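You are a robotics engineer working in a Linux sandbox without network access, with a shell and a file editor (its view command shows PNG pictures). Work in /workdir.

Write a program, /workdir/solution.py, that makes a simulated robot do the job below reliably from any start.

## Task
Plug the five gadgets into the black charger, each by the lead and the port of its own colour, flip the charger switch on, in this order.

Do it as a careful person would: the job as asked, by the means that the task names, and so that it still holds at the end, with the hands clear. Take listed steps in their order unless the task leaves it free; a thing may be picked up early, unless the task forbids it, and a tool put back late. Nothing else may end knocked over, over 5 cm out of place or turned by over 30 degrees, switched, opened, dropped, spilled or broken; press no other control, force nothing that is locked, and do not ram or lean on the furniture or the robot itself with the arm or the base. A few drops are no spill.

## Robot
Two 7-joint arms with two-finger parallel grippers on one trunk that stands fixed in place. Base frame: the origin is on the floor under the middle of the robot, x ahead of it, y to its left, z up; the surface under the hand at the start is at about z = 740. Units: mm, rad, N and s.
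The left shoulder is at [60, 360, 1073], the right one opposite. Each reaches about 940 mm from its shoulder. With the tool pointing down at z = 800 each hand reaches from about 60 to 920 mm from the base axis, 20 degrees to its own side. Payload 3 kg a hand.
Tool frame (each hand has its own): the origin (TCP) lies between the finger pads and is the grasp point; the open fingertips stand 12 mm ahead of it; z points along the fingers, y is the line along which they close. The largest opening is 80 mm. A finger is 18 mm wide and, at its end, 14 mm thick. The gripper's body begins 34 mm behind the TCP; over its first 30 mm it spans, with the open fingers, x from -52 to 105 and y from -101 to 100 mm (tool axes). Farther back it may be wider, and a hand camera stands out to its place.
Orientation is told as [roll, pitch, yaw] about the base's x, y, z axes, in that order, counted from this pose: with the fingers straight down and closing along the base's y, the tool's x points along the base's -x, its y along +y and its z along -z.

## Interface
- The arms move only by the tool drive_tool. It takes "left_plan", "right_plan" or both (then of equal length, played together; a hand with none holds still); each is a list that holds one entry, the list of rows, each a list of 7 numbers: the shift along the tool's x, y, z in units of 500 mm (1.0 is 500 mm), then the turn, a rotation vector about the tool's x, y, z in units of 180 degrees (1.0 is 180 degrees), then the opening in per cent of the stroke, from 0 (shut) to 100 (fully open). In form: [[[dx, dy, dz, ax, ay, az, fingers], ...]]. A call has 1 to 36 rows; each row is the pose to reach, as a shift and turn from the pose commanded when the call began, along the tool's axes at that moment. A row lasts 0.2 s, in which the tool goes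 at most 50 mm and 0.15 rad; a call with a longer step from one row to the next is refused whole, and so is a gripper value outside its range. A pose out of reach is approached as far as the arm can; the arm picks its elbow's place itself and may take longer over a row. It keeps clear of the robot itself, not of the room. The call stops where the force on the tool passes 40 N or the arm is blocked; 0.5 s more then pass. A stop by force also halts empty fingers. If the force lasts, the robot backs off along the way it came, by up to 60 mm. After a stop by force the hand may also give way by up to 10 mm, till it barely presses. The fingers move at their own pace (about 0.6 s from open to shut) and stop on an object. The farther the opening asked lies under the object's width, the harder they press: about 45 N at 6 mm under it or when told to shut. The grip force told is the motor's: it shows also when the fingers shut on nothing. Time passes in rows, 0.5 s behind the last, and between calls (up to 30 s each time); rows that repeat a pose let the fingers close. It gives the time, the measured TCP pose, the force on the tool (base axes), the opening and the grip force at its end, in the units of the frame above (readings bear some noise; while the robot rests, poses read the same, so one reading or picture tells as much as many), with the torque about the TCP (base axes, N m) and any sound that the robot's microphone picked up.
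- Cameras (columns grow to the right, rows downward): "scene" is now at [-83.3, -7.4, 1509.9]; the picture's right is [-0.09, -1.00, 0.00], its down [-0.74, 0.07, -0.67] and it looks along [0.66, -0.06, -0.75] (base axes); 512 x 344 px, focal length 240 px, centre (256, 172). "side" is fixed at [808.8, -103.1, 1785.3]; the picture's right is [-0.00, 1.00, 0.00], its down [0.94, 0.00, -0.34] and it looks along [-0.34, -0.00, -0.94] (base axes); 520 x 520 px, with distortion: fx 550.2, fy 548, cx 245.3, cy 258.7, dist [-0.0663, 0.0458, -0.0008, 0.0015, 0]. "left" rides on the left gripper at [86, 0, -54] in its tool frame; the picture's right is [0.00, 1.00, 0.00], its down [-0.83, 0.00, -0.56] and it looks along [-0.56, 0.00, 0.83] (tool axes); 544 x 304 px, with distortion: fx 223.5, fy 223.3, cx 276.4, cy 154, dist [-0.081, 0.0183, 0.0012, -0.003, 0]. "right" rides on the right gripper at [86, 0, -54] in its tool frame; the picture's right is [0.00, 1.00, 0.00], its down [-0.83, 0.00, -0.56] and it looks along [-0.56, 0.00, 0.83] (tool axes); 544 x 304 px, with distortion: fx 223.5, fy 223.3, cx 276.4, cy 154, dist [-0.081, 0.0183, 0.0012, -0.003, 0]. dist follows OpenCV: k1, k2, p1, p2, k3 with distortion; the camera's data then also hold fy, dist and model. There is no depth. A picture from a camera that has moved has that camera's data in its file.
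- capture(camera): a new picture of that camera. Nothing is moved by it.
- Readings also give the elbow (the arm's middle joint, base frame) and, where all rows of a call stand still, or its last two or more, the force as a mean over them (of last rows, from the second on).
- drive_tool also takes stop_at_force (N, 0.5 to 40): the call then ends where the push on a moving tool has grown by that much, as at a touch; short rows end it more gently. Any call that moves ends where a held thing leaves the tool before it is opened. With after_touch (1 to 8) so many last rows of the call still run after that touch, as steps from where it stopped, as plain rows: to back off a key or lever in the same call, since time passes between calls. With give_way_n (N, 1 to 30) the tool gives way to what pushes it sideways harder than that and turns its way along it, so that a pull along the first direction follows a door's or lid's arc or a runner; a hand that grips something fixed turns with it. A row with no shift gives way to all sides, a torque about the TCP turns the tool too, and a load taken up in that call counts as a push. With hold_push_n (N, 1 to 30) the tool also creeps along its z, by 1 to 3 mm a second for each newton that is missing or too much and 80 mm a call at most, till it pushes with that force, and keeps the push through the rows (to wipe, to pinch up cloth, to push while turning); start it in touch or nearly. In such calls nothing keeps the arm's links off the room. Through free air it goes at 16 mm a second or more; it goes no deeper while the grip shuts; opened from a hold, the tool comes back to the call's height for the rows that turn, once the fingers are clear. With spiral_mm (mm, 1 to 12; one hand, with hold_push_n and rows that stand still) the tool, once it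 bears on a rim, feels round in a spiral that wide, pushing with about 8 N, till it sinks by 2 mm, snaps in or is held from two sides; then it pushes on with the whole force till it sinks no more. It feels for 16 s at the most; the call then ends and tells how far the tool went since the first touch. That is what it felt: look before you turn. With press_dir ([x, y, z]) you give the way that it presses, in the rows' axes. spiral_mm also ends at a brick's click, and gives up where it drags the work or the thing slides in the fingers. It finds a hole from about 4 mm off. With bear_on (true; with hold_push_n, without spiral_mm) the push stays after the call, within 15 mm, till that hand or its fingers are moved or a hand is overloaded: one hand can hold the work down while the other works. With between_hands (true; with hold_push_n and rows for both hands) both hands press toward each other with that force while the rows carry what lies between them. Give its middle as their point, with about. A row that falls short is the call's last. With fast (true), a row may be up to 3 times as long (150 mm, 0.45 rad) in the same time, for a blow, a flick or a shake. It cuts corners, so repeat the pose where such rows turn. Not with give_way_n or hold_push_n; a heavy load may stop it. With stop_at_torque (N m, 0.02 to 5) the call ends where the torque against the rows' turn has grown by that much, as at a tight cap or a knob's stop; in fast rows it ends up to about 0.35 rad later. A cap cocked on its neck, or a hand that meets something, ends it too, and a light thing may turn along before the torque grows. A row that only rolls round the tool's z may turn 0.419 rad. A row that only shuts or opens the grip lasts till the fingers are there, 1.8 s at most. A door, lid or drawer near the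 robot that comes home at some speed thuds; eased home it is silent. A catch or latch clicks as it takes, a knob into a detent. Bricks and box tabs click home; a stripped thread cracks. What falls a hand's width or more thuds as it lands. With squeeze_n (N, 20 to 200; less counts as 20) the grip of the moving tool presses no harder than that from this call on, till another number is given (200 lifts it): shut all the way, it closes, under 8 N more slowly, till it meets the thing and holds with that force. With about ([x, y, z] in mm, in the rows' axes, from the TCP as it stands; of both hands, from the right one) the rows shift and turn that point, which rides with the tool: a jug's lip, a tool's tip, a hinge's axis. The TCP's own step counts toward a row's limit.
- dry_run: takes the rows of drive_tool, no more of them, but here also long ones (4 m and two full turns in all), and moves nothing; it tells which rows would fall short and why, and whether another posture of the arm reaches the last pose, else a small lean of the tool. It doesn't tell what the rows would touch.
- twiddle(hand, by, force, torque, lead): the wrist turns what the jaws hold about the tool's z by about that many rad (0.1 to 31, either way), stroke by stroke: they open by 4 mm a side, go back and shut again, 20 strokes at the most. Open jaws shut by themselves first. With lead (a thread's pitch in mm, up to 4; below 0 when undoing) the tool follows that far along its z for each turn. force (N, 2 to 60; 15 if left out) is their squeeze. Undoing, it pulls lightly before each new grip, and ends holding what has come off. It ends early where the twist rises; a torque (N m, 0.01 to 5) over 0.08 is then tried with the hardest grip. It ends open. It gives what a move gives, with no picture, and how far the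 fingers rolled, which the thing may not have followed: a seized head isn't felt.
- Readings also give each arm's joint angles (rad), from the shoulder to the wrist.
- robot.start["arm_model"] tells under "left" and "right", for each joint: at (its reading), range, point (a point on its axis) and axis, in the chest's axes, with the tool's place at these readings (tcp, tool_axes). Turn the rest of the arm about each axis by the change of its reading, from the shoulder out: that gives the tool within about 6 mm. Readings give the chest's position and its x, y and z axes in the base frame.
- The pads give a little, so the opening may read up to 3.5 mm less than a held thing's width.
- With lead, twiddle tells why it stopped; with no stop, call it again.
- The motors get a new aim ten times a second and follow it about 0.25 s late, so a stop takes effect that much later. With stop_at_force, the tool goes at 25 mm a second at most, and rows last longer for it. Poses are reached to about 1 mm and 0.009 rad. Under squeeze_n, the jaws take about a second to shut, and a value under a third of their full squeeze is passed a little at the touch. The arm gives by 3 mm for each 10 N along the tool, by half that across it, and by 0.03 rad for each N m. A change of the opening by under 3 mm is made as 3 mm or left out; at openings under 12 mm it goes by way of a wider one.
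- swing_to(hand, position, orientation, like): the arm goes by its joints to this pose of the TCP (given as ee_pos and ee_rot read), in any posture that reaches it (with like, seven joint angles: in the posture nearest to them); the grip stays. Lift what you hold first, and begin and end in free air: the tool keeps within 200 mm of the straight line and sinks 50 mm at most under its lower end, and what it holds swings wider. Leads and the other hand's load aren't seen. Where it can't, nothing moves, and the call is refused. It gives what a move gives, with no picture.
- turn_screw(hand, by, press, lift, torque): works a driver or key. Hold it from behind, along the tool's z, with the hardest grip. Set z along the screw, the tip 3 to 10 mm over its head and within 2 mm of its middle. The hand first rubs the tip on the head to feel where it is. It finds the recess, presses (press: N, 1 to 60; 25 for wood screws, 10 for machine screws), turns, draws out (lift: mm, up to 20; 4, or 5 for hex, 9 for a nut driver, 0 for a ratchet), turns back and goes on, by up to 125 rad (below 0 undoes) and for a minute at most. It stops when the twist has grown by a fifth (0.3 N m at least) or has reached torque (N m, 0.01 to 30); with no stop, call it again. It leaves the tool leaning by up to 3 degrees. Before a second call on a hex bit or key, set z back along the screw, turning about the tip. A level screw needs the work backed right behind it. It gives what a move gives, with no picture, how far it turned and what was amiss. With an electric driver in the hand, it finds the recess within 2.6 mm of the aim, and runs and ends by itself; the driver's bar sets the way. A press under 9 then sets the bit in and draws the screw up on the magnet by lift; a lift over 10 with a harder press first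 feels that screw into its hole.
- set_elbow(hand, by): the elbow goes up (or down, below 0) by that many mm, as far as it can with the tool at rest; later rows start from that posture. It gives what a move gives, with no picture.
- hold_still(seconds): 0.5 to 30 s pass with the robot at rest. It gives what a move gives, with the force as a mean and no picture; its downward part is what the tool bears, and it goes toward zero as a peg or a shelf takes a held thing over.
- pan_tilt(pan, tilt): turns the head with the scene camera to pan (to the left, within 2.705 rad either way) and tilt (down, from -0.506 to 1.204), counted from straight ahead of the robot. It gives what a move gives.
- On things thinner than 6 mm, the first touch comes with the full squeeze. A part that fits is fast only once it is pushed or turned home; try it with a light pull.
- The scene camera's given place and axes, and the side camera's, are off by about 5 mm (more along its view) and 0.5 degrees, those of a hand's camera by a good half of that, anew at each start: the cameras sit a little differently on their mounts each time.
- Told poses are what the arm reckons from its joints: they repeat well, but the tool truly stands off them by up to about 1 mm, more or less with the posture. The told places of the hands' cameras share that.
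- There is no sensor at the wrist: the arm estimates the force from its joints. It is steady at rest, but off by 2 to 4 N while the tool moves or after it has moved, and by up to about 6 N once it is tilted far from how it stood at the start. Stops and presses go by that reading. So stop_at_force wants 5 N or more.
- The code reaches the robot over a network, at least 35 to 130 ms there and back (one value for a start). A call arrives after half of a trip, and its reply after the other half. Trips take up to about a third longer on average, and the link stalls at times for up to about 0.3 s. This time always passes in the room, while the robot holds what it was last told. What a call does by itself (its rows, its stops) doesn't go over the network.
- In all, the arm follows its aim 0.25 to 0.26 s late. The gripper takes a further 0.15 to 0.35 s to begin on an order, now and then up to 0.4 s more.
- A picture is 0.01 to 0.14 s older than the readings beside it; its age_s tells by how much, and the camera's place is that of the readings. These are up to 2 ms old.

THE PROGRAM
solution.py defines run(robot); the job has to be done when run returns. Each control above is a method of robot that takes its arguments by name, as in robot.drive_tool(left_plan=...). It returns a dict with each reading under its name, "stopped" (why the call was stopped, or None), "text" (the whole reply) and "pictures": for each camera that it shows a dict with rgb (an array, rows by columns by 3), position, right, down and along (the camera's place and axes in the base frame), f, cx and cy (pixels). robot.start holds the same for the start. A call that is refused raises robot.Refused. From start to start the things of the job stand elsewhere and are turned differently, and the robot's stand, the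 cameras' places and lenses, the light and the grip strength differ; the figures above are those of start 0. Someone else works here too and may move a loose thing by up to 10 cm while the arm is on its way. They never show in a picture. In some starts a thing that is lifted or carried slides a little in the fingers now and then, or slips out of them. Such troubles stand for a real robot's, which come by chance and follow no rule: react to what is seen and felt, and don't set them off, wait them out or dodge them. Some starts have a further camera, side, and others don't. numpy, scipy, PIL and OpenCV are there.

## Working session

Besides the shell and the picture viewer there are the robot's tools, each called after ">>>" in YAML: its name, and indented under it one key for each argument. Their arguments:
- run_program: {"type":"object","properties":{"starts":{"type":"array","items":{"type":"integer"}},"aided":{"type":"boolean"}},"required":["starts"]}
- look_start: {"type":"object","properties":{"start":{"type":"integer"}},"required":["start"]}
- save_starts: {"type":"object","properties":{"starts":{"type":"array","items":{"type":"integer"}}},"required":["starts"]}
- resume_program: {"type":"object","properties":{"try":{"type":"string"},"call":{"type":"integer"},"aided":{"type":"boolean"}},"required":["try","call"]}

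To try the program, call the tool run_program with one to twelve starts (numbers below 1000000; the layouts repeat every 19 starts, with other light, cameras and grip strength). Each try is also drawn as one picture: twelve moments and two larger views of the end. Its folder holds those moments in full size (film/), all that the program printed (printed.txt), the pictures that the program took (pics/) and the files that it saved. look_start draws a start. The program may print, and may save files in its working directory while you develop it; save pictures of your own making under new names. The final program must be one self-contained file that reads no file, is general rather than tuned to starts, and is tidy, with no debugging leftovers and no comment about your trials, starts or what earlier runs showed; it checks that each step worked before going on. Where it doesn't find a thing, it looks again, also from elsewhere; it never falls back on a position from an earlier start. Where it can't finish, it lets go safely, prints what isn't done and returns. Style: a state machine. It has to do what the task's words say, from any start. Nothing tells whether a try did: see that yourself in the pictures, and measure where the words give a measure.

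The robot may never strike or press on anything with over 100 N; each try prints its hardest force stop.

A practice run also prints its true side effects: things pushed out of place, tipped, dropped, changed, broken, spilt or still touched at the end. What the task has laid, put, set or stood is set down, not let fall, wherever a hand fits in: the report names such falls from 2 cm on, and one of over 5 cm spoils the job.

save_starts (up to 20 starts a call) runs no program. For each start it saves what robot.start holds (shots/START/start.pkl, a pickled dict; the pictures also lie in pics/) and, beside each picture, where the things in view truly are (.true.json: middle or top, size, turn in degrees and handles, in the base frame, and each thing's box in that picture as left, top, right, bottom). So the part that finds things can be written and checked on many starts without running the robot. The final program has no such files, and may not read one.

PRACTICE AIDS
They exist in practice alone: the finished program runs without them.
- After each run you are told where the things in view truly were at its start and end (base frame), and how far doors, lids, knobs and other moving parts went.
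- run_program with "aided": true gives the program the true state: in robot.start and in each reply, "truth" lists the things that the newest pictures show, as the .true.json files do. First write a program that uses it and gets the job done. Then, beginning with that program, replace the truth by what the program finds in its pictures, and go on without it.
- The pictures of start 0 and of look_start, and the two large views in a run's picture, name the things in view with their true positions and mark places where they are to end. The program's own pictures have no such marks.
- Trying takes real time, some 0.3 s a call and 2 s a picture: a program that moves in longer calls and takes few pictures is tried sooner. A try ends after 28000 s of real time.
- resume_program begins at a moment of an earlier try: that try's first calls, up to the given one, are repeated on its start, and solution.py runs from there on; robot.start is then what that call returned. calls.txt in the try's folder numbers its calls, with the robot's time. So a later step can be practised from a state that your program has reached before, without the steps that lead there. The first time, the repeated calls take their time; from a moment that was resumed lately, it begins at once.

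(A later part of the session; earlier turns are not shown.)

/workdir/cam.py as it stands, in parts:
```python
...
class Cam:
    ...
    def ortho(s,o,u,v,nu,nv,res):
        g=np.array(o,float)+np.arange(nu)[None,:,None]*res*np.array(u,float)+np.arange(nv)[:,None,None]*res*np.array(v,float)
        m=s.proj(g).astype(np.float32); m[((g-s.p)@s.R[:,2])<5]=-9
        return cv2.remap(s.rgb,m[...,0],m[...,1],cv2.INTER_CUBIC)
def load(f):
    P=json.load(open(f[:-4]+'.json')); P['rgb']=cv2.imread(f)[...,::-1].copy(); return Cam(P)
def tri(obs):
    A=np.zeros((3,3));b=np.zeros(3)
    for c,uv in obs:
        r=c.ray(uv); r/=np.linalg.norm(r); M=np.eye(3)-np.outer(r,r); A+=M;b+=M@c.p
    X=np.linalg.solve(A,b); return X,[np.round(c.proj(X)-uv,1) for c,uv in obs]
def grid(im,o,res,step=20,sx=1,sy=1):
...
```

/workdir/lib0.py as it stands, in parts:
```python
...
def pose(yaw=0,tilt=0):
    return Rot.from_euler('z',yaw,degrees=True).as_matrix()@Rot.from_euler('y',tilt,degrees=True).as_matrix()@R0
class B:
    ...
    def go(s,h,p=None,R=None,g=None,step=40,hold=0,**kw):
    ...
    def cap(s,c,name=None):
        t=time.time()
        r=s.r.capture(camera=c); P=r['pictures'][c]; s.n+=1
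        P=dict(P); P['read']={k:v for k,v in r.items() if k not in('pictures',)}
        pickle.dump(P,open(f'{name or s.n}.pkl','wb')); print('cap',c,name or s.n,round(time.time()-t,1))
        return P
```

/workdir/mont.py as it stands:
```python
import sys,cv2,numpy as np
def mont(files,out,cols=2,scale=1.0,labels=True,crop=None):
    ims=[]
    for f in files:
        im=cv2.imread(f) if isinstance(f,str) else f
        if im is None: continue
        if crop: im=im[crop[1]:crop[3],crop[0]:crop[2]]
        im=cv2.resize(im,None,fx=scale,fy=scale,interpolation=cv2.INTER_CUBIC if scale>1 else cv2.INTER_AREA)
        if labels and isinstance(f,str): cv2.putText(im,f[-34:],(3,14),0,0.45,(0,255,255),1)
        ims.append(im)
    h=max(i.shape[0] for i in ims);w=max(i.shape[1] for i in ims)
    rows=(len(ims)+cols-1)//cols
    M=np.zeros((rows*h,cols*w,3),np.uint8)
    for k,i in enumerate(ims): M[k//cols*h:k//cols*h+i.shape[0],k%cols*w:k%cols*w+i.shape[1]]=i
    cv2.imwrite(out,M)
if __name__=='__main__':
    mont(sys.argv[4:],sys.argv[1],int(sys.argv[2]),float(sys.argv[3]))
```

View /workdir/v/a.png

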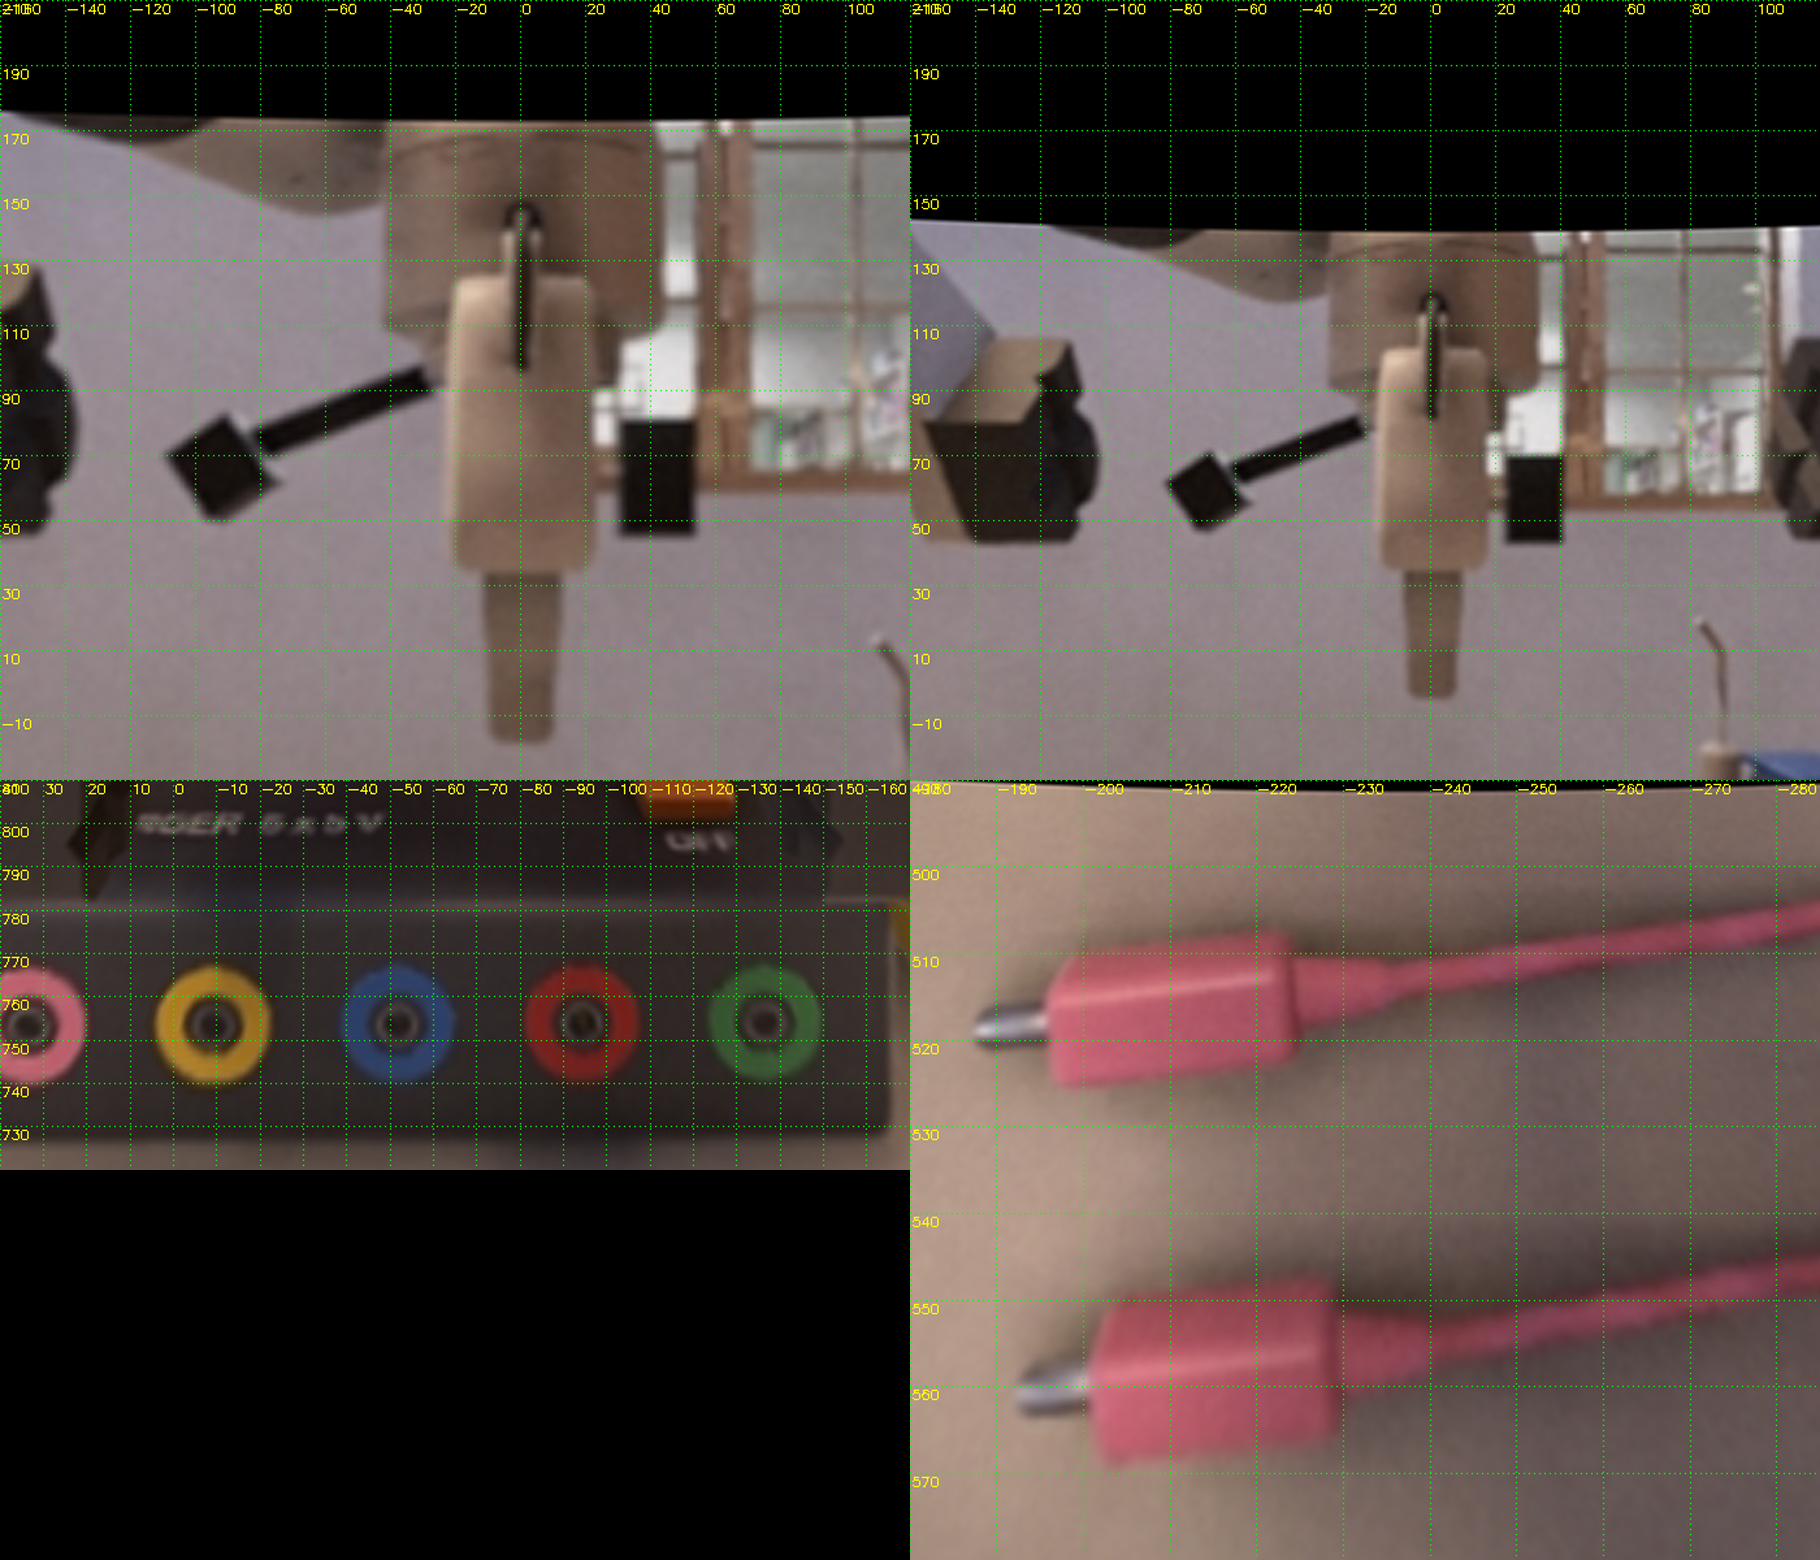

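```bash
cd /workdir; cat lib0.py > solution.py; cat >> solution.py <<'E'
def run(robot):
    b=B(robot)
    b.go('right',[450,-400,1050],pose(0,0))
    for p,R in [([560,170,900],pose(0,-50)),([600,20,900],pose(50,-45)),([620,330,900],pose(-50,-45)),([680,420,920],pose(-90,-45)),([680,420,1080],pose(-90,-20)),([700,200,1050],pose(0,20)),([700,120,1050],pose(0,20)),([700,-50,1000],pose(0,20))]:
        b.go('left',p,R); b.cap('left')
    b.go('left',[450,400,1050],pose(0,0))
    for p,R in [([560,-220,900],pose(0,-50)),([560,-370,900],pose(0,-50)),([610,-130,900],pose(-50,-45)),([700,-40,900],pose(-90,-45)),([600,-250,900],pose(-50,-45)),([580,-450,900],pose(50,-45)),([620,-540,900],pose(70,-45)),([620,-540,1080],pose(70,-20)),([700,-410,1050],pose(0,20)),([700,-310,1050],pose(0,20)),([700,-210,1050],pose(0,20))]:
        b.go('right',p,R); b.cap('right')
E
```

```text
(no output)
```

>>> run_program:
  starts: [0]

```text
start 0: the program ran to its end; ended at 49 s after 40 calls; force stops 0; side effects: none; picture: runs/003_start0/film.png
truly, at the start (base frame, mm): green lead middle [464.0, 207.0, 742.0]; green plug middle [389.0, 91.0, 746.0], turned -114.0 degrees; green plug middle [427.0, 74.0, 746.0], turned -141.0 degrees; red lead middle [560.0, 144.0, 743.0]; red plug middle [475.0, 4.0, 746.0], turned 163.0 degrees; red plug middle [510.0, -11.0, 746.0], turned -156.0 degrees; yellow lead middle [592.0, 22.0, 744.0]; yellow plug middle [591.0, -109.0, 746.0], turned -167.0 degrees; yellow plug middle [632.0, -106.0, 746.0], turned 178.0 degrees; blue lead middle [436.0, -293.0, 742.0]; blue plug middle [430.0, -145.0, 746.0], turned 44.0 degrees; blue plug middle [472.0, -150.0, 746.0], turned 70.0 degrees; pink lead middle [519.0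, -335.0, 742.0]; pink plug middle [512.0, -212.0, 746.0], turned 58.0 degrees; pink plug middle [553.0, -217.0, 746.0], turned 52.0 degrees; charger switch middle [707.0, -120.0, 797.0], turned to -9.0 degrees (shut -9.0, open 9.0)
truly, at the end (base frame, mm): green lead middle [464.0, 207.0, 742.0]; green plug middle [389.0, 91.0, 746.0], turned -114.0 degrees; green plug middle [427.0, 74.0, 746.0], turned -141.0 degrees; red lead middle [560.0, 144.0, 743.0]; red plug middle [475.0, 4.0, 746.0], turned 163.0 degrees; red plug middle [510.0, -11.0, 746.0], turned -156.0 degrees; yellow lead middle [592.0, 22.0, 744.0]; yellow plug middle [591.0, -109.0, 746.0], turned -167.0 degrees; yellow plug middle [632.0, -106.0, 746.0], turned 178.0 degrees; blue lead middle [436.0, -293.0, 742.0]; blue plug middle [430.0, -145.0, 746.0], turned 44.0 degrees; blue plug middle [472.0, -150.0, 746.0], turned 70.0 degrees; pink lead middle [519.0, -335.0, 742.0]; pink plug middle [512.0, -212.0, 746.0], turned 58.0 degrees; pink plug middle [553.0, -217.0, 746.0], turned 52.0 degrees; charger switch middle [707.0, -120.0, 797.0], turned to -9.0 degrees (shut -9.0, open 9.0)
truly, parts that move: charger switch turns from -9 (shut) to 9 (open) degrees: -9 at the start, -9 to -9 on the way, -9 at the end
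 [] wall 0.6
cap left 7 0.4
t=21.0 left n=5 at [ 699.7   38.3 1026.3] err [-0.3 88.3 26.3] aerr [-0.    -0.002 -0.002] F [-0.8, -1.0, 0.3] M [0.25, -0.25, -0.03] w 80.0 gf 0.0 stop None pics [] wall 0.9
cap left 8 0.4
t=24.4 left n=12 at [ 448.2  399.3 1050.1] err [-1.8 -0.7  0.1] aerr [ 0.     0.    -0.004] F [0.6, -2.2, -1.6] M [0.21, 0.14, 0.14] w 80.0 gf 0.0 stop None pics [] wall 2.0
t=28.6 right n=7 at [ 559.9 -219.9  900.1] err [-0.1  0.1  0.1] aerr [ 0.005  0.001 -0.005] F [1.9, 0.0, 1.2] M [0.09, 0.07, -0.09] w 80.0 gf 0.1 stop None pics [] wall 2.5
cap right 9 0.4
t=30.1 right n=4 at [ 559.7 -370.2  899.8] err [-0.3 -0.2 -0.2] aerr [0.003 0.002 0.002] F [1.6, 1.9, 1.1] M [-0.15, 0.01, -0.16] w 80.0 gf 0.1 stop None pics [] wall 0.9
cap right 10 0.5
t=32.2 right n=7 at [ 609.7 -135.4  900.6] err [-0.3 -5.4  0.6] aerr [-0.006  0.001  0.016] F [0.9, -0.6, 0.3] M [-0.03, -0.09, -0.07] w 80.0 gf 0.1 stop None pics [] wall 1.3
cap right 11 0.4
t=33.1 right n=6 at [ 612.7 -132.9  901.7] err [-87.3 -92.9   1.7] aerr [-0.003  0.01   0.709] F [0.4, 1.1, 0.2] M [-0.2, -0.09, -0.09] w 80.0 gf 0.1 stop None pics [] wall 0.5
cap right 12 0.3
t=35.2 right n=3 at [ 600.2 -249.3  899.9] err [ 0.2  0.7 -0.1] aerr [ 0.001 -0.004  0.002] F [1.2, 0.5, 0.1] M [0.0, -0.08, -0.13] w 80.0 gf 0.1 stop None pics [] wall 1.1
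cap right 13 0.4
t=38.8 right n=14 at [ 580.3 -449.7  899.8] err [ 0.3  0.3 -0.2] aerr [ 0.001 -0.001  0.   ] F [-0.2, -0.5, 0.6] M [0.2, -0.19, 0.06] w 80.0 gf 0.1 stop None pics [] wall 2.0
cap right 14 0.4
t=40.8 right n=3 at [ 620.3 -540.3  900.3] err [ 0.3 -0.3  0.3] aerr [-0.001 -0.007  0.001] F [0.8, -0.6, 0.4] M [0.18, -0.05, 0.05] w 80.0 gf 0.0 stop None pics [] wall 1.1
cap right 15 0.5
t=42.8 right n=5 at [ 619.5 -540.3 1080.2] err [-0.5 -0.3  0.2] aerr [-0.002 -0.005 -0.004] F [0.2, -0.7, 0.0] M [0.1, -0.02, -0.04] w 80.0 gf 0.1 stop None pics [] wall 1.1
cap right 16 0.4
t=45.8 right n=11 at [ 700.  -409.9 1049.9] err [ 0.   0.1 -0.1] aerr [-0.001 -0.005  0.   ] F [-1.4, -1.7, 0.5] M [0.07, -0.19, 0.03] w 80.0 gf 0.0 stop None pics [] wall 1.7
cap right 17 0.4
t=47.1 right n=3 at [ 699.5 -310.2 1049.7] err [-0.5 -0.2 -0.3] aerr [-0.005 -0.005 -0.   ] F [-0.6, -2.5, 0.0] M [0.31, -0.18, -0.09] w 80.0 gf 0.1 stop None pics [] wall 0.7
cap right 18 0.3
t=48.4 right n=3 at [ 700.  -210.9 1049.7] err [ 0.  -0.9 -0.3] aerr [-0.005 -0.005 -0.   ] F [-0.6, -2.1, -0.4] M [0.29, -0.19, -0.07] w 80.0 gf 0.1 stop None pics [] wall 0.7
cap right 19 0.4
```

```bash
cd /workdir; grep '^t=' runs/003_start0/printed.txt | cut -c1-110 | head -10; python3 -c "
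from mont import *
import glob
fs=sorted(glob.glob('runs/003_start0/pics/*.png'))[4:]
ims=[]
for f in fs:
    im=cv2.imread(f)[::-1,::-1].copy(); cv2.putText(im,f.split('/')[-1],(3,14),0,0.5,(0,255,255),1); ims.append(im)
mont(ims,'v/a.png',3,1.0)
"
```

```text
t=1.4 right n=4 at [ 449.  -400.5 1050.3] err [-1.  -0.5  0.3] aerr [0.003 0.    0.002] F [-0.3, 1.0, -0.4] M 
t=5.5 left n=7 at [559.9 169.8 900.1] err [-0.1 -0.2  0.1] aerr [ 0.006 -0.003 -0.004] F [0.2, 0.8, -0.4] M [-
t=8.0 left n=7 at [600.   20.2 900.1] err [0.  0.2 0.1] aerr [-0.002 -0.001  0.007] F [-0.1, -0.6, 0.1] M [-0.
t=11.8 left n=14 at [619.8 330.  900.1] err [-0.2 -0.   0.1] aerr [-0.003  0.001 -0.003] F [0.7, -0.4, -1.4] M
t=13.7 left n=6 at [679.9 419.6 920. ] err [-0.1 -0.4  0. ] aerr [ 0.001  0.002 -0.005] F [-1.2, -1.6, -1.7] M
t=15.2 left n=4 at [ 680.8  420.3 1080.2] err [0.8 0.3 0.2] aerr [0.    0.    0.002] F [-1.6, 0.1, -0.9] M [-0
t=18.5 left n=13 at [ 700.1  199.5 1050.2] err [ 0.1 -0.5  0.2] aerr [ 0.003 -0.003  0.002] F [-0.8, -1.4, -1.
t=19.6 left n=2 at [ 700.1  120.1 1050. ] err [0.1 0.1 0. ] aerr [ 0.003 -0.003 -0.001] F [0.2, -1.6, -1.5] M 
t=21.0 left n=5 at [ 699.7   38.3 1026.3] err [-0.3 88.3 26.3] aerr [-0.    -0.002 -0.002] F [-0.8, -1.0, 0.3]
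t=24.4 left n=12 at [ 448.2  399.3 1050.1] err [-1.8 -0.7  0.1] aerr [ 0.     0.    -0.004] F [0.6, -2.2, -1.6
```

View /workdir/v/a.png

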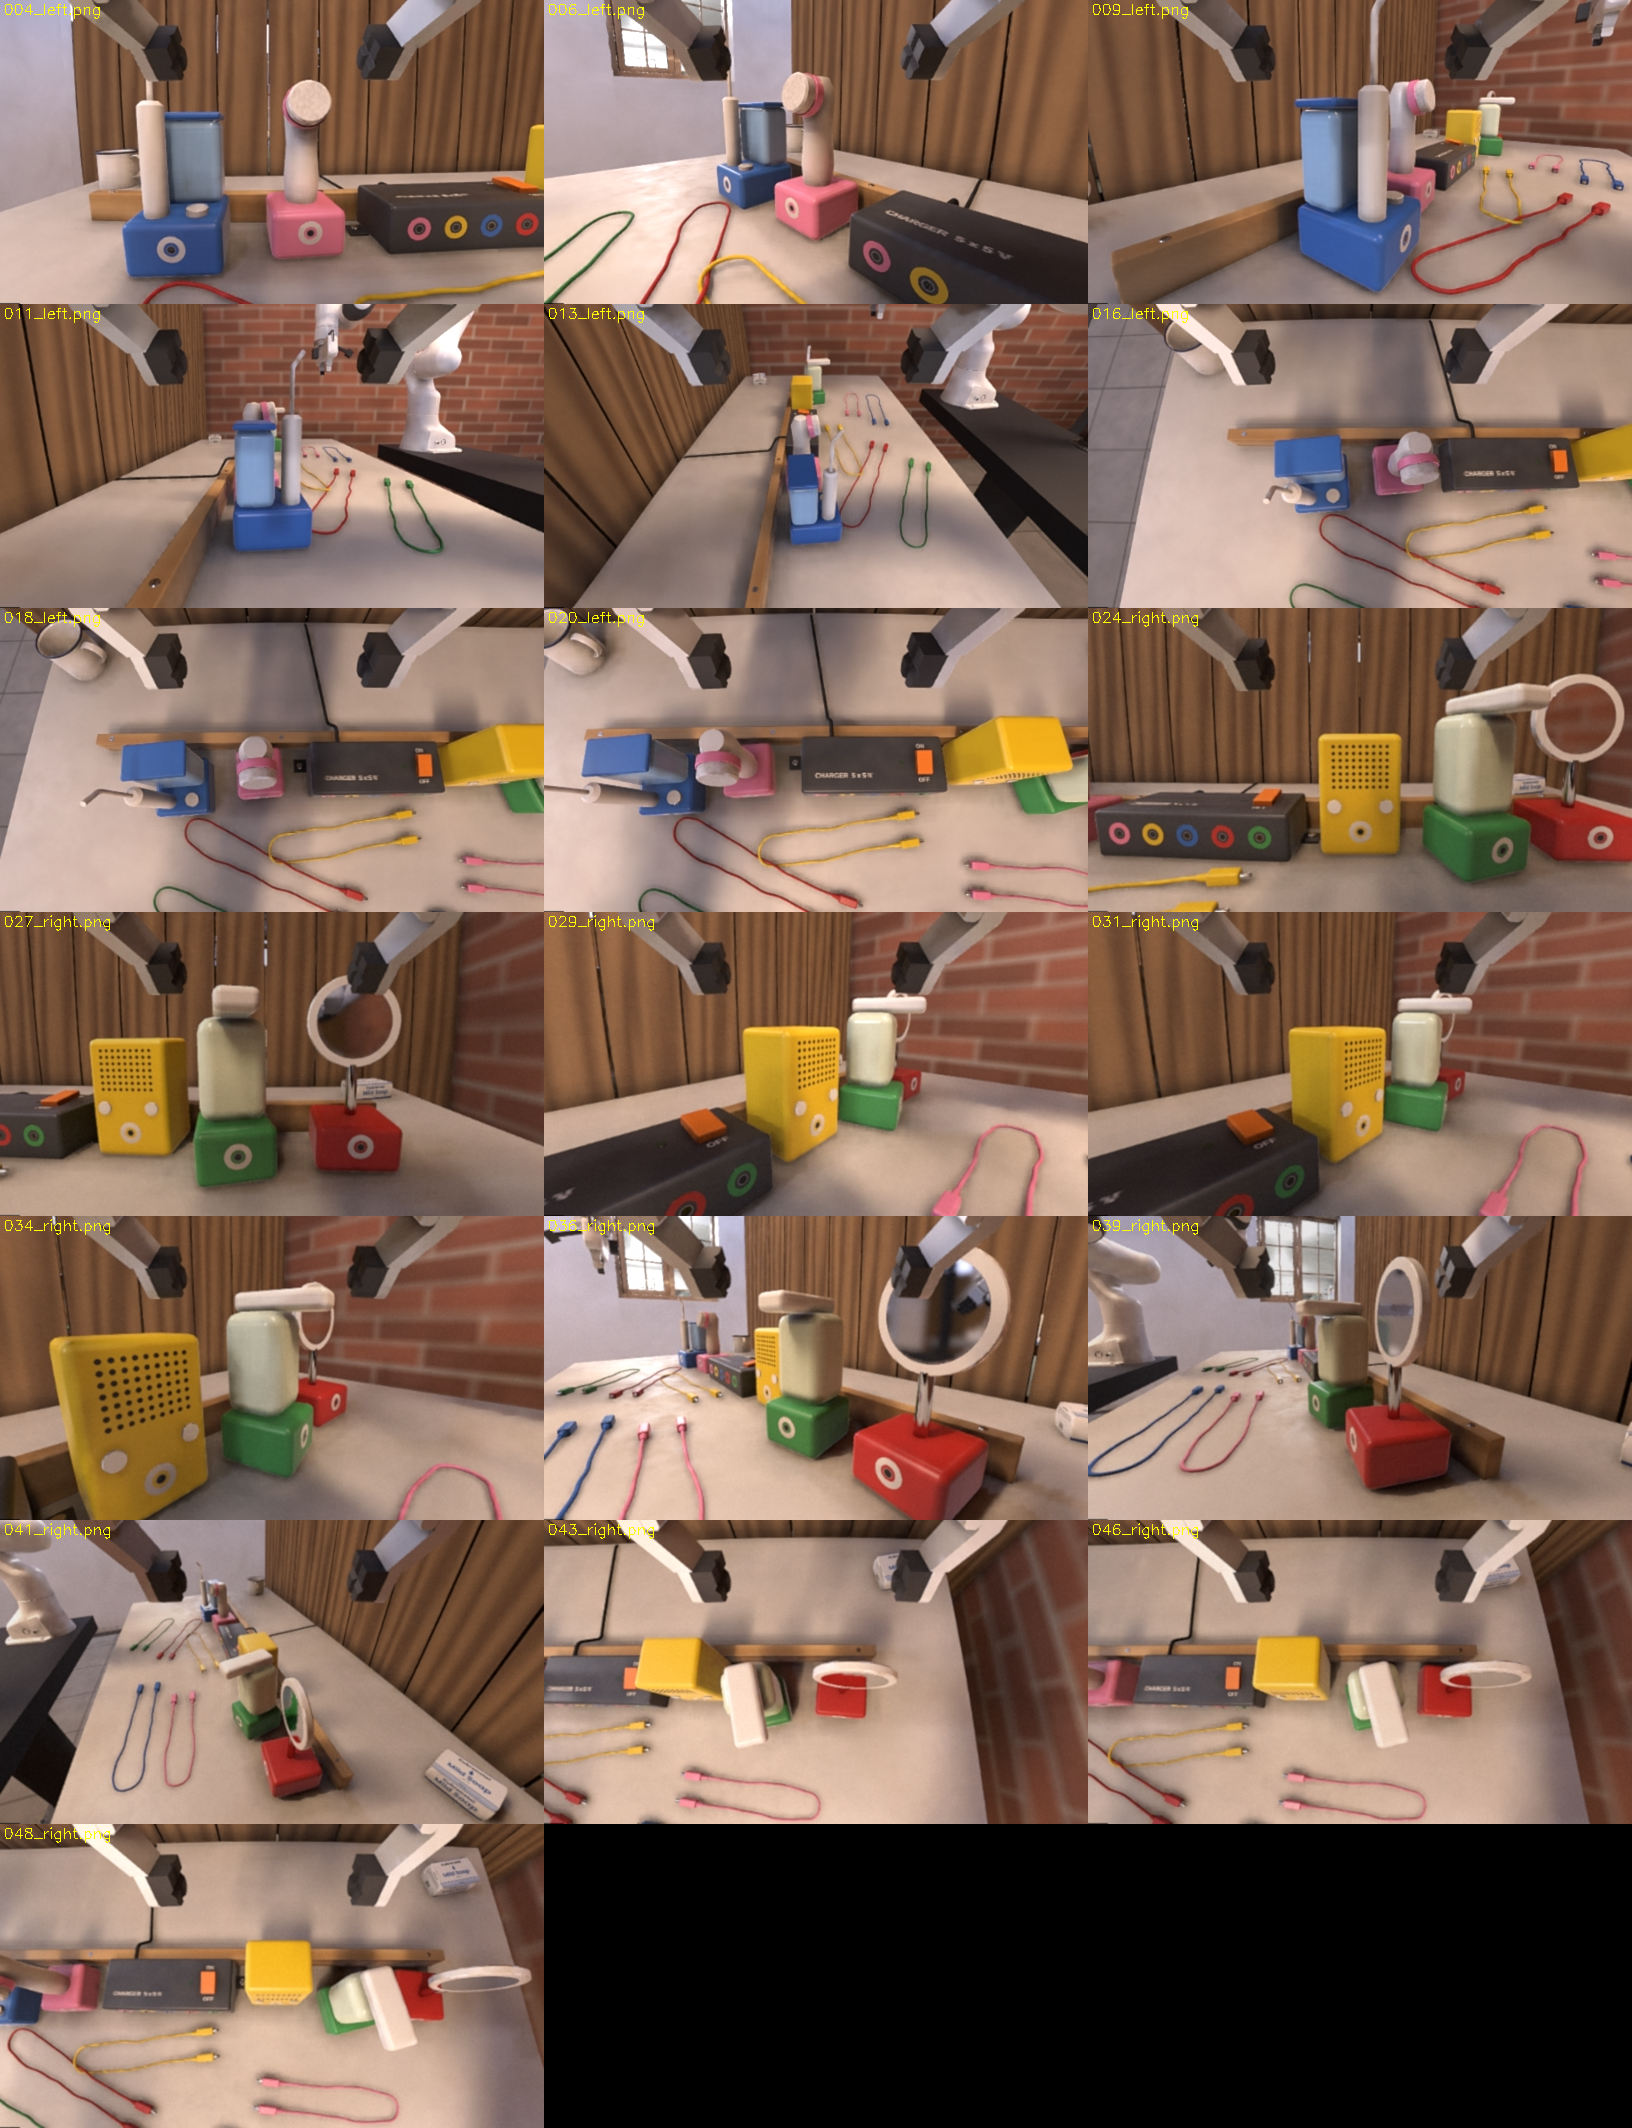

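```bash
cd /workdir; cat > m1.py <<'E'
from cam import *; from mont import mont
import glob
d='runs/003_start0/pics/'
fs=sorted(glob.glob(d+'*.png'))[4:]
C=[load(f) for f in fs]
def T(*pts):
    o=[]
    for x,y in pts:
        k=int(y//304)*3+int(x//544); o.append((C[k],np.array([543-x%544,303-y%304],float)))
    X,r=tri(o); return np.round(X,1),np.abs(r).max()
if __name__=='__main__':
  print('blue',T((171,250),(727,185),(1405,238)))
  print('pink',T((310,233),(792,208),(1429,185)))
  print('yel',T((1360,831),(130,1132),(818,1124),(160,1479)))
  print('green',T((1502,850),(237,1156),(304,1435),(787,1427),(1315,1404)))
  print('red',T((1600,837),(360,1146),(336,1402),(888,1473),(1354,1440)))
  print('cpink',T((419,228),(877,256)),'cgreen',T((1259,837),(33,1135),(741,1180)))
E
python3 m1.py
```

```text
blue (array([633.1, 249.1, 767.5]), np.float64(1.7))
pink (array([661.1, 127.5, 771.3]), np.float64(2.9))
yel (array([ 679.6, -225. ,  771.8]), np.float64(1.1))
green (array([ 636.5, -344.9,  771. ]), np.float64(1.8))
red (array([ 652.1, -453.7,  771.1]), np.float64(1.7))
cpink (array([664.2,  21.7, 769.6]), np.float64(1.1)) cgreen (array([ 665.9, -125.9,  771. ]), np.float64(0.4))
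```

```bash
cd /workdir; cat > m2.py <<'E'
from m1 import *
G={'blue':((634,249),0),'pink':((661,127.5),3),'yellow':((679.6,-225),0),'green':((636.5,-345),14),'red':((652,-453.7),0)}
def fr(g):
    (x,y),a=G[g]; a=np.radians(a); return np.array([x,y,740.]),np.array([np.cos(a),np.sin(a),0]),np.array([-np.sin(a),np.cos(a),0])
def front(g,k,dx=0):
    o,u,v=fr(g); return grid(C[k].ortho(o+dx*u+80*v+[0,0,280],-v,[0,0,-1],320,580,0.5),(80,280),0.5,20,-1,-1)
def side(g,k,dy=0):
    o,u,v=fr(g); return grid(C[k].ortho(o+dy*v-40*u+[0,0,280],u,[0,0,-1],320,580,0.5),(-40,280),0.5,20,1,-1)
def top(g,k,z):
    o,u,v=fr(g); return grid(C[k].ortho(o+80*v+180*u+[0,0,z],-v,-u,320,580,0.5),(80,180),0.5,20,-1,-1)
if __name__=='__main__':
  mont([front('blue',0),side('blue',3,45),side('blue',3,22),top('blue',5,55),front('pink',0),side('pink',2,0),
      top('pink',6,55),side('pink',1,0),front('yellow',8),top('yellow',18,130),front('green',9),side('green',12,0),
      top('green',17,55),top('green',17,170),front('red',9),front('red',9,35),top('red',16,55),side('red',14,0)],'v/a.png',6,1)
E
python3 m2.py
```

```text
(no output)
```

View /workdir/v/a.png

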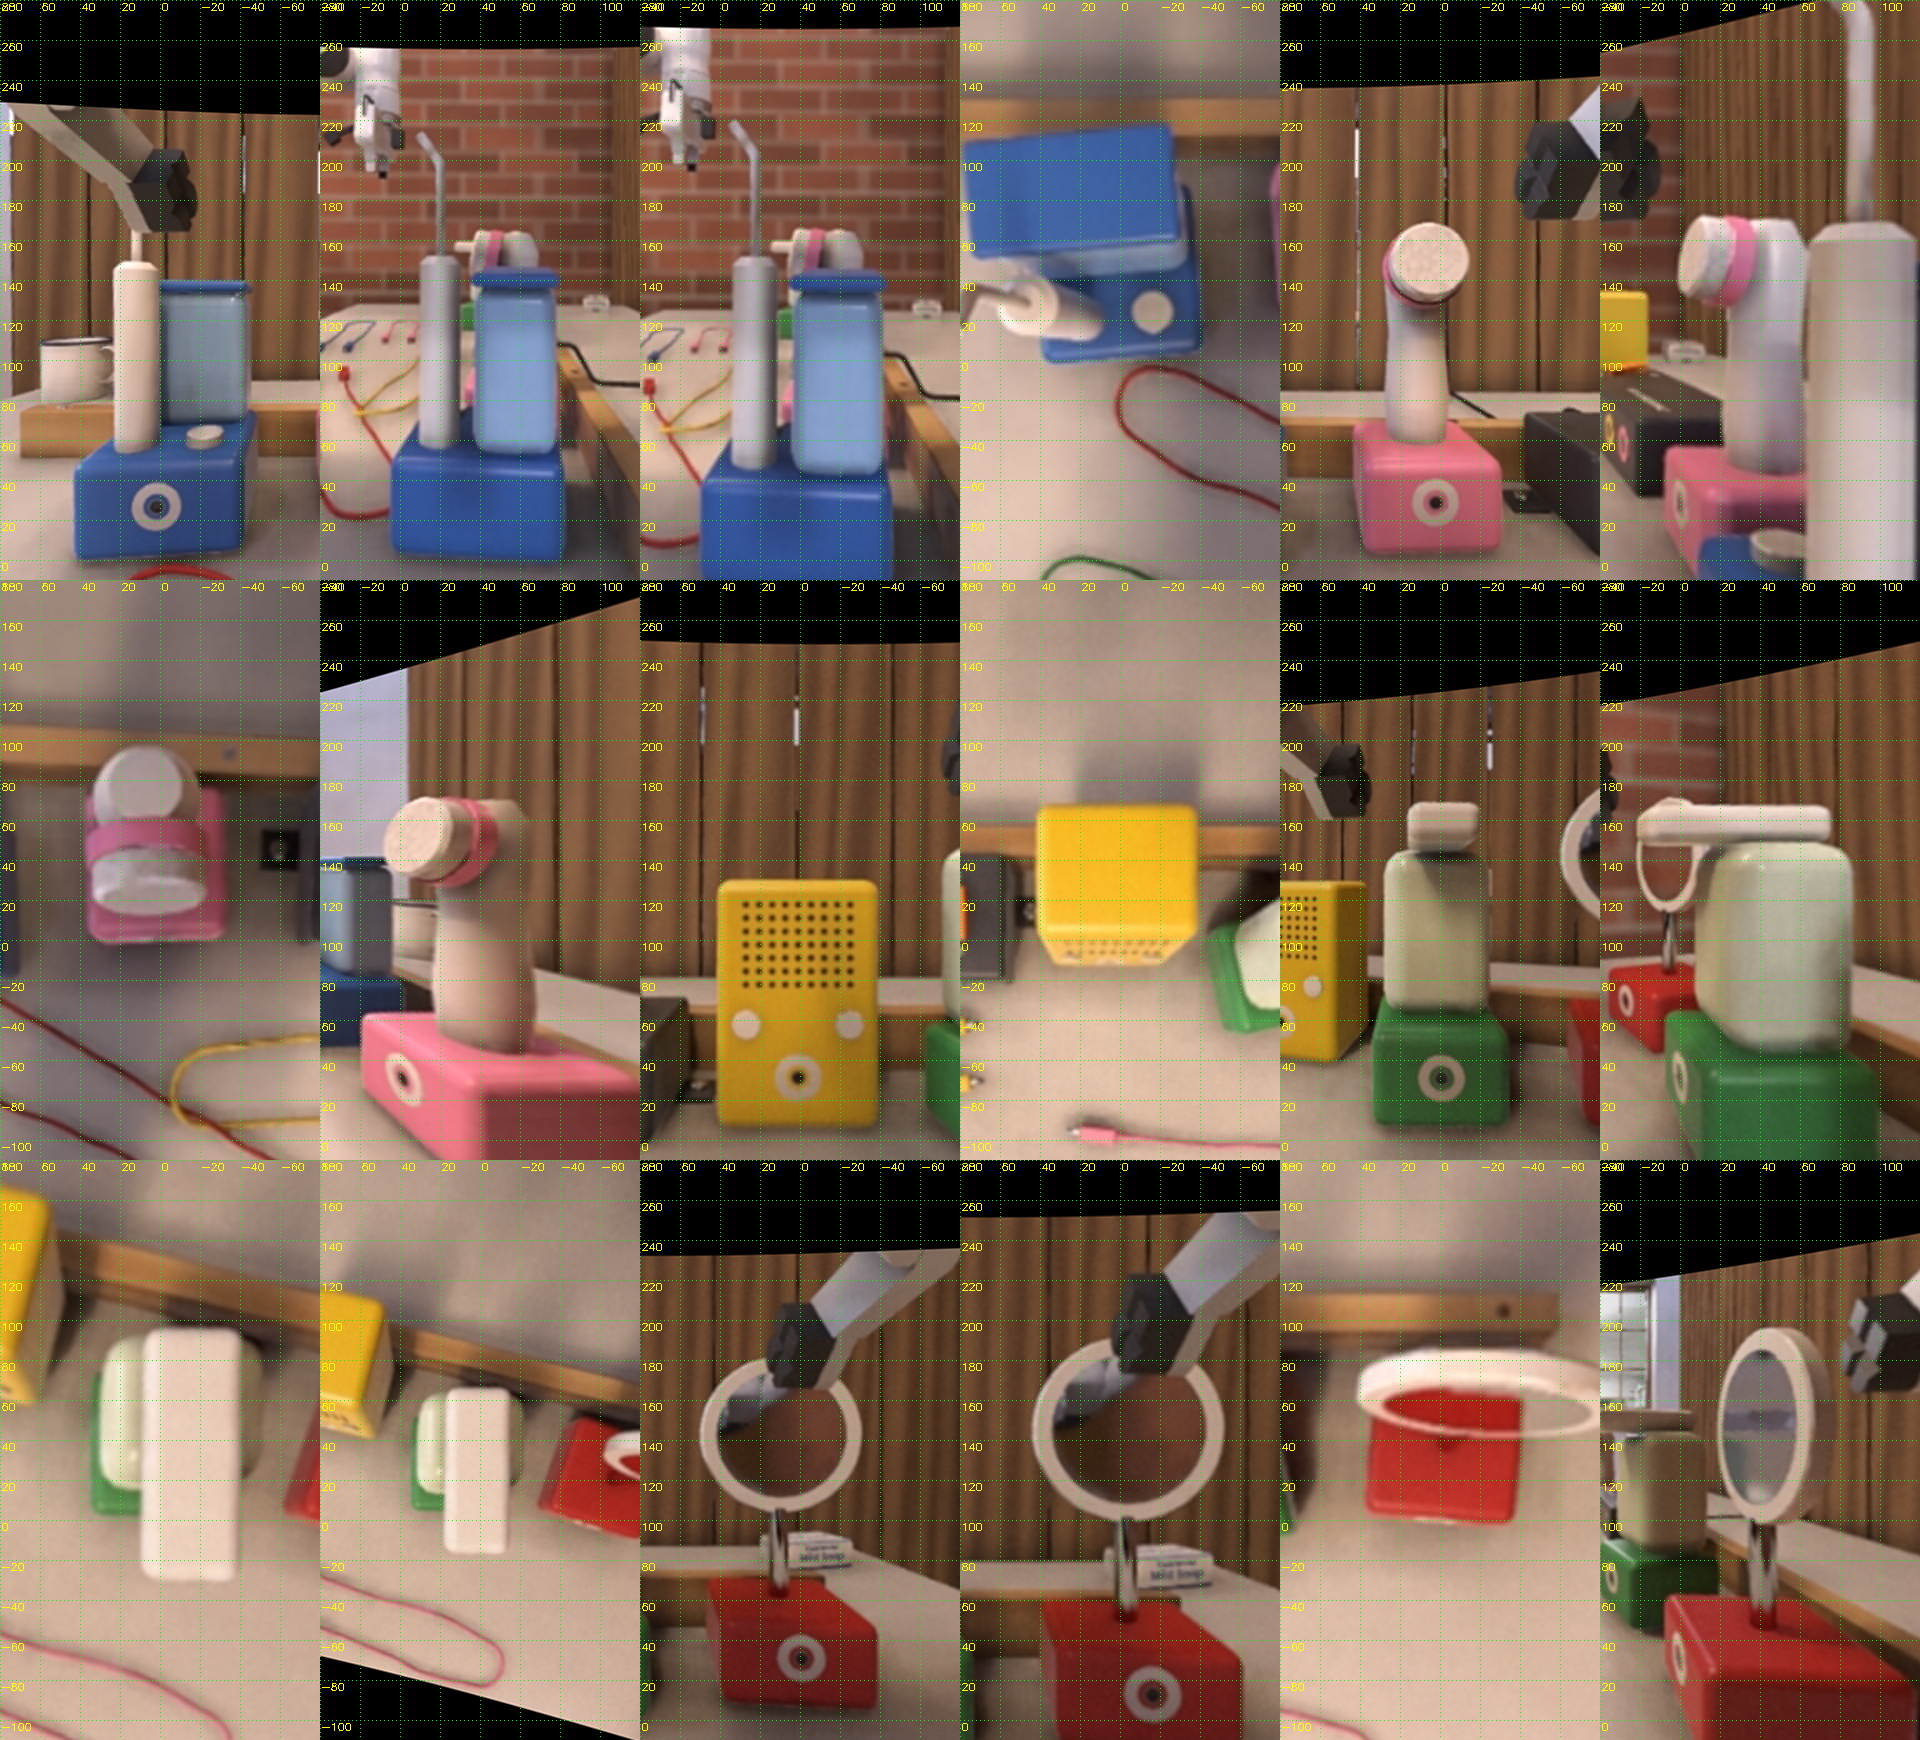

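```bash
cd /workdir; cat lib0.py > solution.py; cat >> solution.py <<'E'
def run(robot):
    b=B(robot)
    b.go('right',[520,-330,900],pose(0,0))
    a=-111; d=np.array([np.cos(np.radians(a)),np.sin(np.radians(a)),0]); T=25
    p=np.array([510,-11,756.])-10*d
    b.go('left',p+[0,0,60],pose(a,-T),g=35); b.cap('left')
    b.go('left',p+[0,0,10]); b.cap('left')
    b.go('left',p-[0,0,4],stop_at_force=6); print(b.last['text'])
    b.go('left',p); b.cap('left')
    b.go('left',g=0,hold=5); b.cap('left')
    b.go('left',p+[0,0,70]); b.cap('left')
    b.go('left',[600,-88,830],pose(0,-T)); b.cap('left')
    b.go('right',[600,-190,830],pose(80,-30)); b.cap('right')
    b.go('left',[610,-88,780],pose(0,-T)); b.cap('left'); b.cap('right'); b.cap('side')
    b.go('left',[626,-88,780]); b.cap('left'); b.cap('right')
    for x in range(629,646,2):
        b.go('left',[x,-88,780],hold=2)
        if 'sound' in b.last['text'] or 'click' in b.last['text']: print(b.last['text'])
        if b.last['left_contact_force'][0]<-30: break
    b.cap('left'); b.cap('right')
E
```

```text
(no output)
```

>>> run_program:
  starts: [0]

```text
start 0: the program ran to its end; ended at 33 s after 34 calls; force stops 1, the hardest at 40 N; side effects: charge red lead b is still touched; picture: runs/004_start0/film.png
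truly, at the start (base frame, mm): green lead middle [464.0, 207.0, 742.0]; green plug middle [389.0, 91.0, 746.0], turned -114.0 degrees; green plug middle [427.0, 74.0, 746.0], turned -141.0 degrees; red lead middle [560.0, 144.0, 743.0]; red plug middle [475.0, 4.0, 746.0], turned 163.0 degrees; red plug middle [510.0, -11.0, 746.0], turned -156.0 degrees; yellow lead middle [592.0, 22.0, 744.0]; yellow plug middle [591.0, -109.0, 746.0], turned -167.0 degrees; yellow plug middle [632.0, -106.0, 746.0], turned 178.0 degrees; blue lead middle [436.0, -293.0, 742.0]; blue plug middle [430.0, -145.0, 746.0], turned 44.0 degrees; blue plug middle [472.0, -150.0, 746.0], turned 70.0 degrees; pink lead middle [519.0, -335.0, 742.0]; pink plug middle [512.0, -212.0, 746.0], turned 58.0 degrees; pink plug middle [553.0, -217.0, 746.0], turned 52.0 degrees; charger switch middle [707.0, -120.0, 797.0], turned to -9.0 degrees (shut -9.0, open 9.0)
truly, at the end (base frame, mm): green lead middle [464.0, 207.0, 742.0]; green plug middle [389.0, 91.0, 746.0], turned -114.0 degrees; green plug middle [427.0, 74.0, 746.0], turned -141.0 degrees; red lead middle [564.0, 67.0, 746.0]; red plug middle [472.0, 1.0, 746.0], turned -149.0 degrees; red plug middle [650.0, -88.0, 769.0], turned -10.0 degrees; yellow lead middle [593.0, 23.0, 743.0]; yellow plug middle [591.0, -109.0, 746.0], turned -166.0 degrees; yellow plug middle [632.0, -106.0, 746.0], turned 176.0 degrees; blue lead middle [436.0, -293.0, 742.0]; blue plug middle [430.0, -145.0, 746.0], turned 44.0 degrees; blue plug middle [472.0, -150.0, 746.0], turned 70.0 degrees; pink lead middle [519.0, -335.0, 742.0]; pink plug middle [512.0, -212.0, 746.0], turned 58.0 degrees; pink plug middle [553.0, -217.0, 746.0],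 turned 52.0 degrees; charger switch middle [707.0, -120.0, 797.0], turned to -9.0 degrees (shut -9.0, open 9.0)
truly, parts that move: charger switch turns from -9 (shut) to 9 (open) degrees: -9 at the start, -9 to -9 on the way, -9 at the end
aerr [ 0.005 -0.007 -0.005] F [-0.7, -0.6, -2.0] M [-0.33, -0.05, 0.28] w 11.0 gf 44.9 stop None pics [] wall 11.9
cap left 6 0.6
t=19.2 right n=12 at [ 591.7 -205.7  838.1] err [ -8.3 -15.7   8.1] aerr [-0.041  0.043 -0.145] F [0.8, -0.8, 1.5] M [0.18, -0.06, 0.06] w 80.0 gf 0.1 stop stopped in row 12 (right hand): the force on the tool passed its limit at 40 N (the readings are from after the stop); the commanded pose is now the measured one pics [] wall 4.4
cap right 7 0.7
t=20.3 left n=2 at [610.3 -87.4 779.6] err [ 0.3  0.6 -0.4] aerr [ 0.002 -0.007 -0.006] F [0.0, 0.7, -0.7] M [-0.11, -0.04, 0.16] w 11.0 gf 44.8 stop None pics [] wall 2.9
cap left 8 0.6
cap right 9 0.6
cap side 10 0.6
t=21.4 left n=1 at [625.3 -87.5 779.2] err [-0.7  0.5 -0.8] aerr [ 0.003 -0.004 -0.006] F [-1.2, -0.2, -1.2] M [-0.31, -0.2, 0.26] w 11.0 gf 44.5 stop None pics [] wall 1.6
cap left 11 0.6
cap right 12 0.9
t=22.9 left n=3 at [629.1 -87.5 779.3] err [ 0.1  0.5 -0.7] aerr [ 0.003 -0.006 -0.006] F [-1.9, -0.3, -0.7] M [0.02, -0.21, 0.12] w 11.0 gf 44.9 stop None pics [] wall 2.1
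t=24.1 left n=3 at [631.  -87.8 778.9] err [ 0.   0.2 -1.1] aerr [ 0.003 -0.004 -0.006] F [-2.2, -1.7, -1.4] M [0.09, -0.12, 0.21] w 11.0 gf 45.2 stop None pics [] wall 1.8
t=25.3 left n=3 at [632.1 -87.7 778.8] err [-0.9  0.3 -1.2] aerr [ 0.005 -0.002 -0.005] F [-4.6, -0.6, -2.6] M [-0.04, -0.05, 0.25] w 11.0 gf 45.0 stop None pics [] wall 1.9
t=26.6 left n=3 at [633.2 -87.4 779.1] err [-1.8  0.6 -0.9] aerr [ 0.004  0.    -0.007] F [-6.4, -1.4, -2.8] M [-0.07, -0.09, 0.03] w 11.0 gf 44.6 stop None pics [] wall 1.9
t=27.8 left n=3 at [634.  -87.7 778.9] err [-3.   0.3 -1.1] aerr [ 0.005  0.001 -0.007] F [-9.1, -0.3, -2.7] M [-0.1, -0.11, 0.04] w 11.0 gf 44.6 stop None pics [] wall 1.7
t=29.0 left n=3 at [635.3 -87.6 778.9] err [-3.7  0.4 -1.1] aerr [ 0.005  0.001 -0.007] F [-11.7, 0.8, -1.9] M [-0.18, -0.11, 0.05] w 11.0 gf 45.5 stop None pics [] wall 1.6
t=30.2 left n=3 at [637.7 -87.8 778.9] err [-3.3  0.2 -1.1] aerr [ 0.005  0.001 -0.007] F [-11.0, 1.1, -2.2] M [-0.26, -0.07, 0.12] w 11.0 gf 44.8 stop None pics [] wall 1.8
t=31.4 left n=3 at [639.2 -87.8 778.8] err [-3.8  0.2 -1.2] aerr [ 0.005  0.001 -0.007] F [-11.4, 1.0, -1.7] M [-0.38, -0.06, 0.2] w 11.0 gf 44.9 stop None pics [] wall 1.6
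t=32.6 left n=3 at [639.2 -87.9 778.8] err [-5.8  0.1 -1.2] aerr [ 0.006  0.003 -0.004] F [-18.3, 3.4, 0.0] M [-0.38, -0.08, 0.31] w 11.0 gf 44.6 stop None pics [] wall 1.2
cap left 13 0.4
cap right 14 0.4
```

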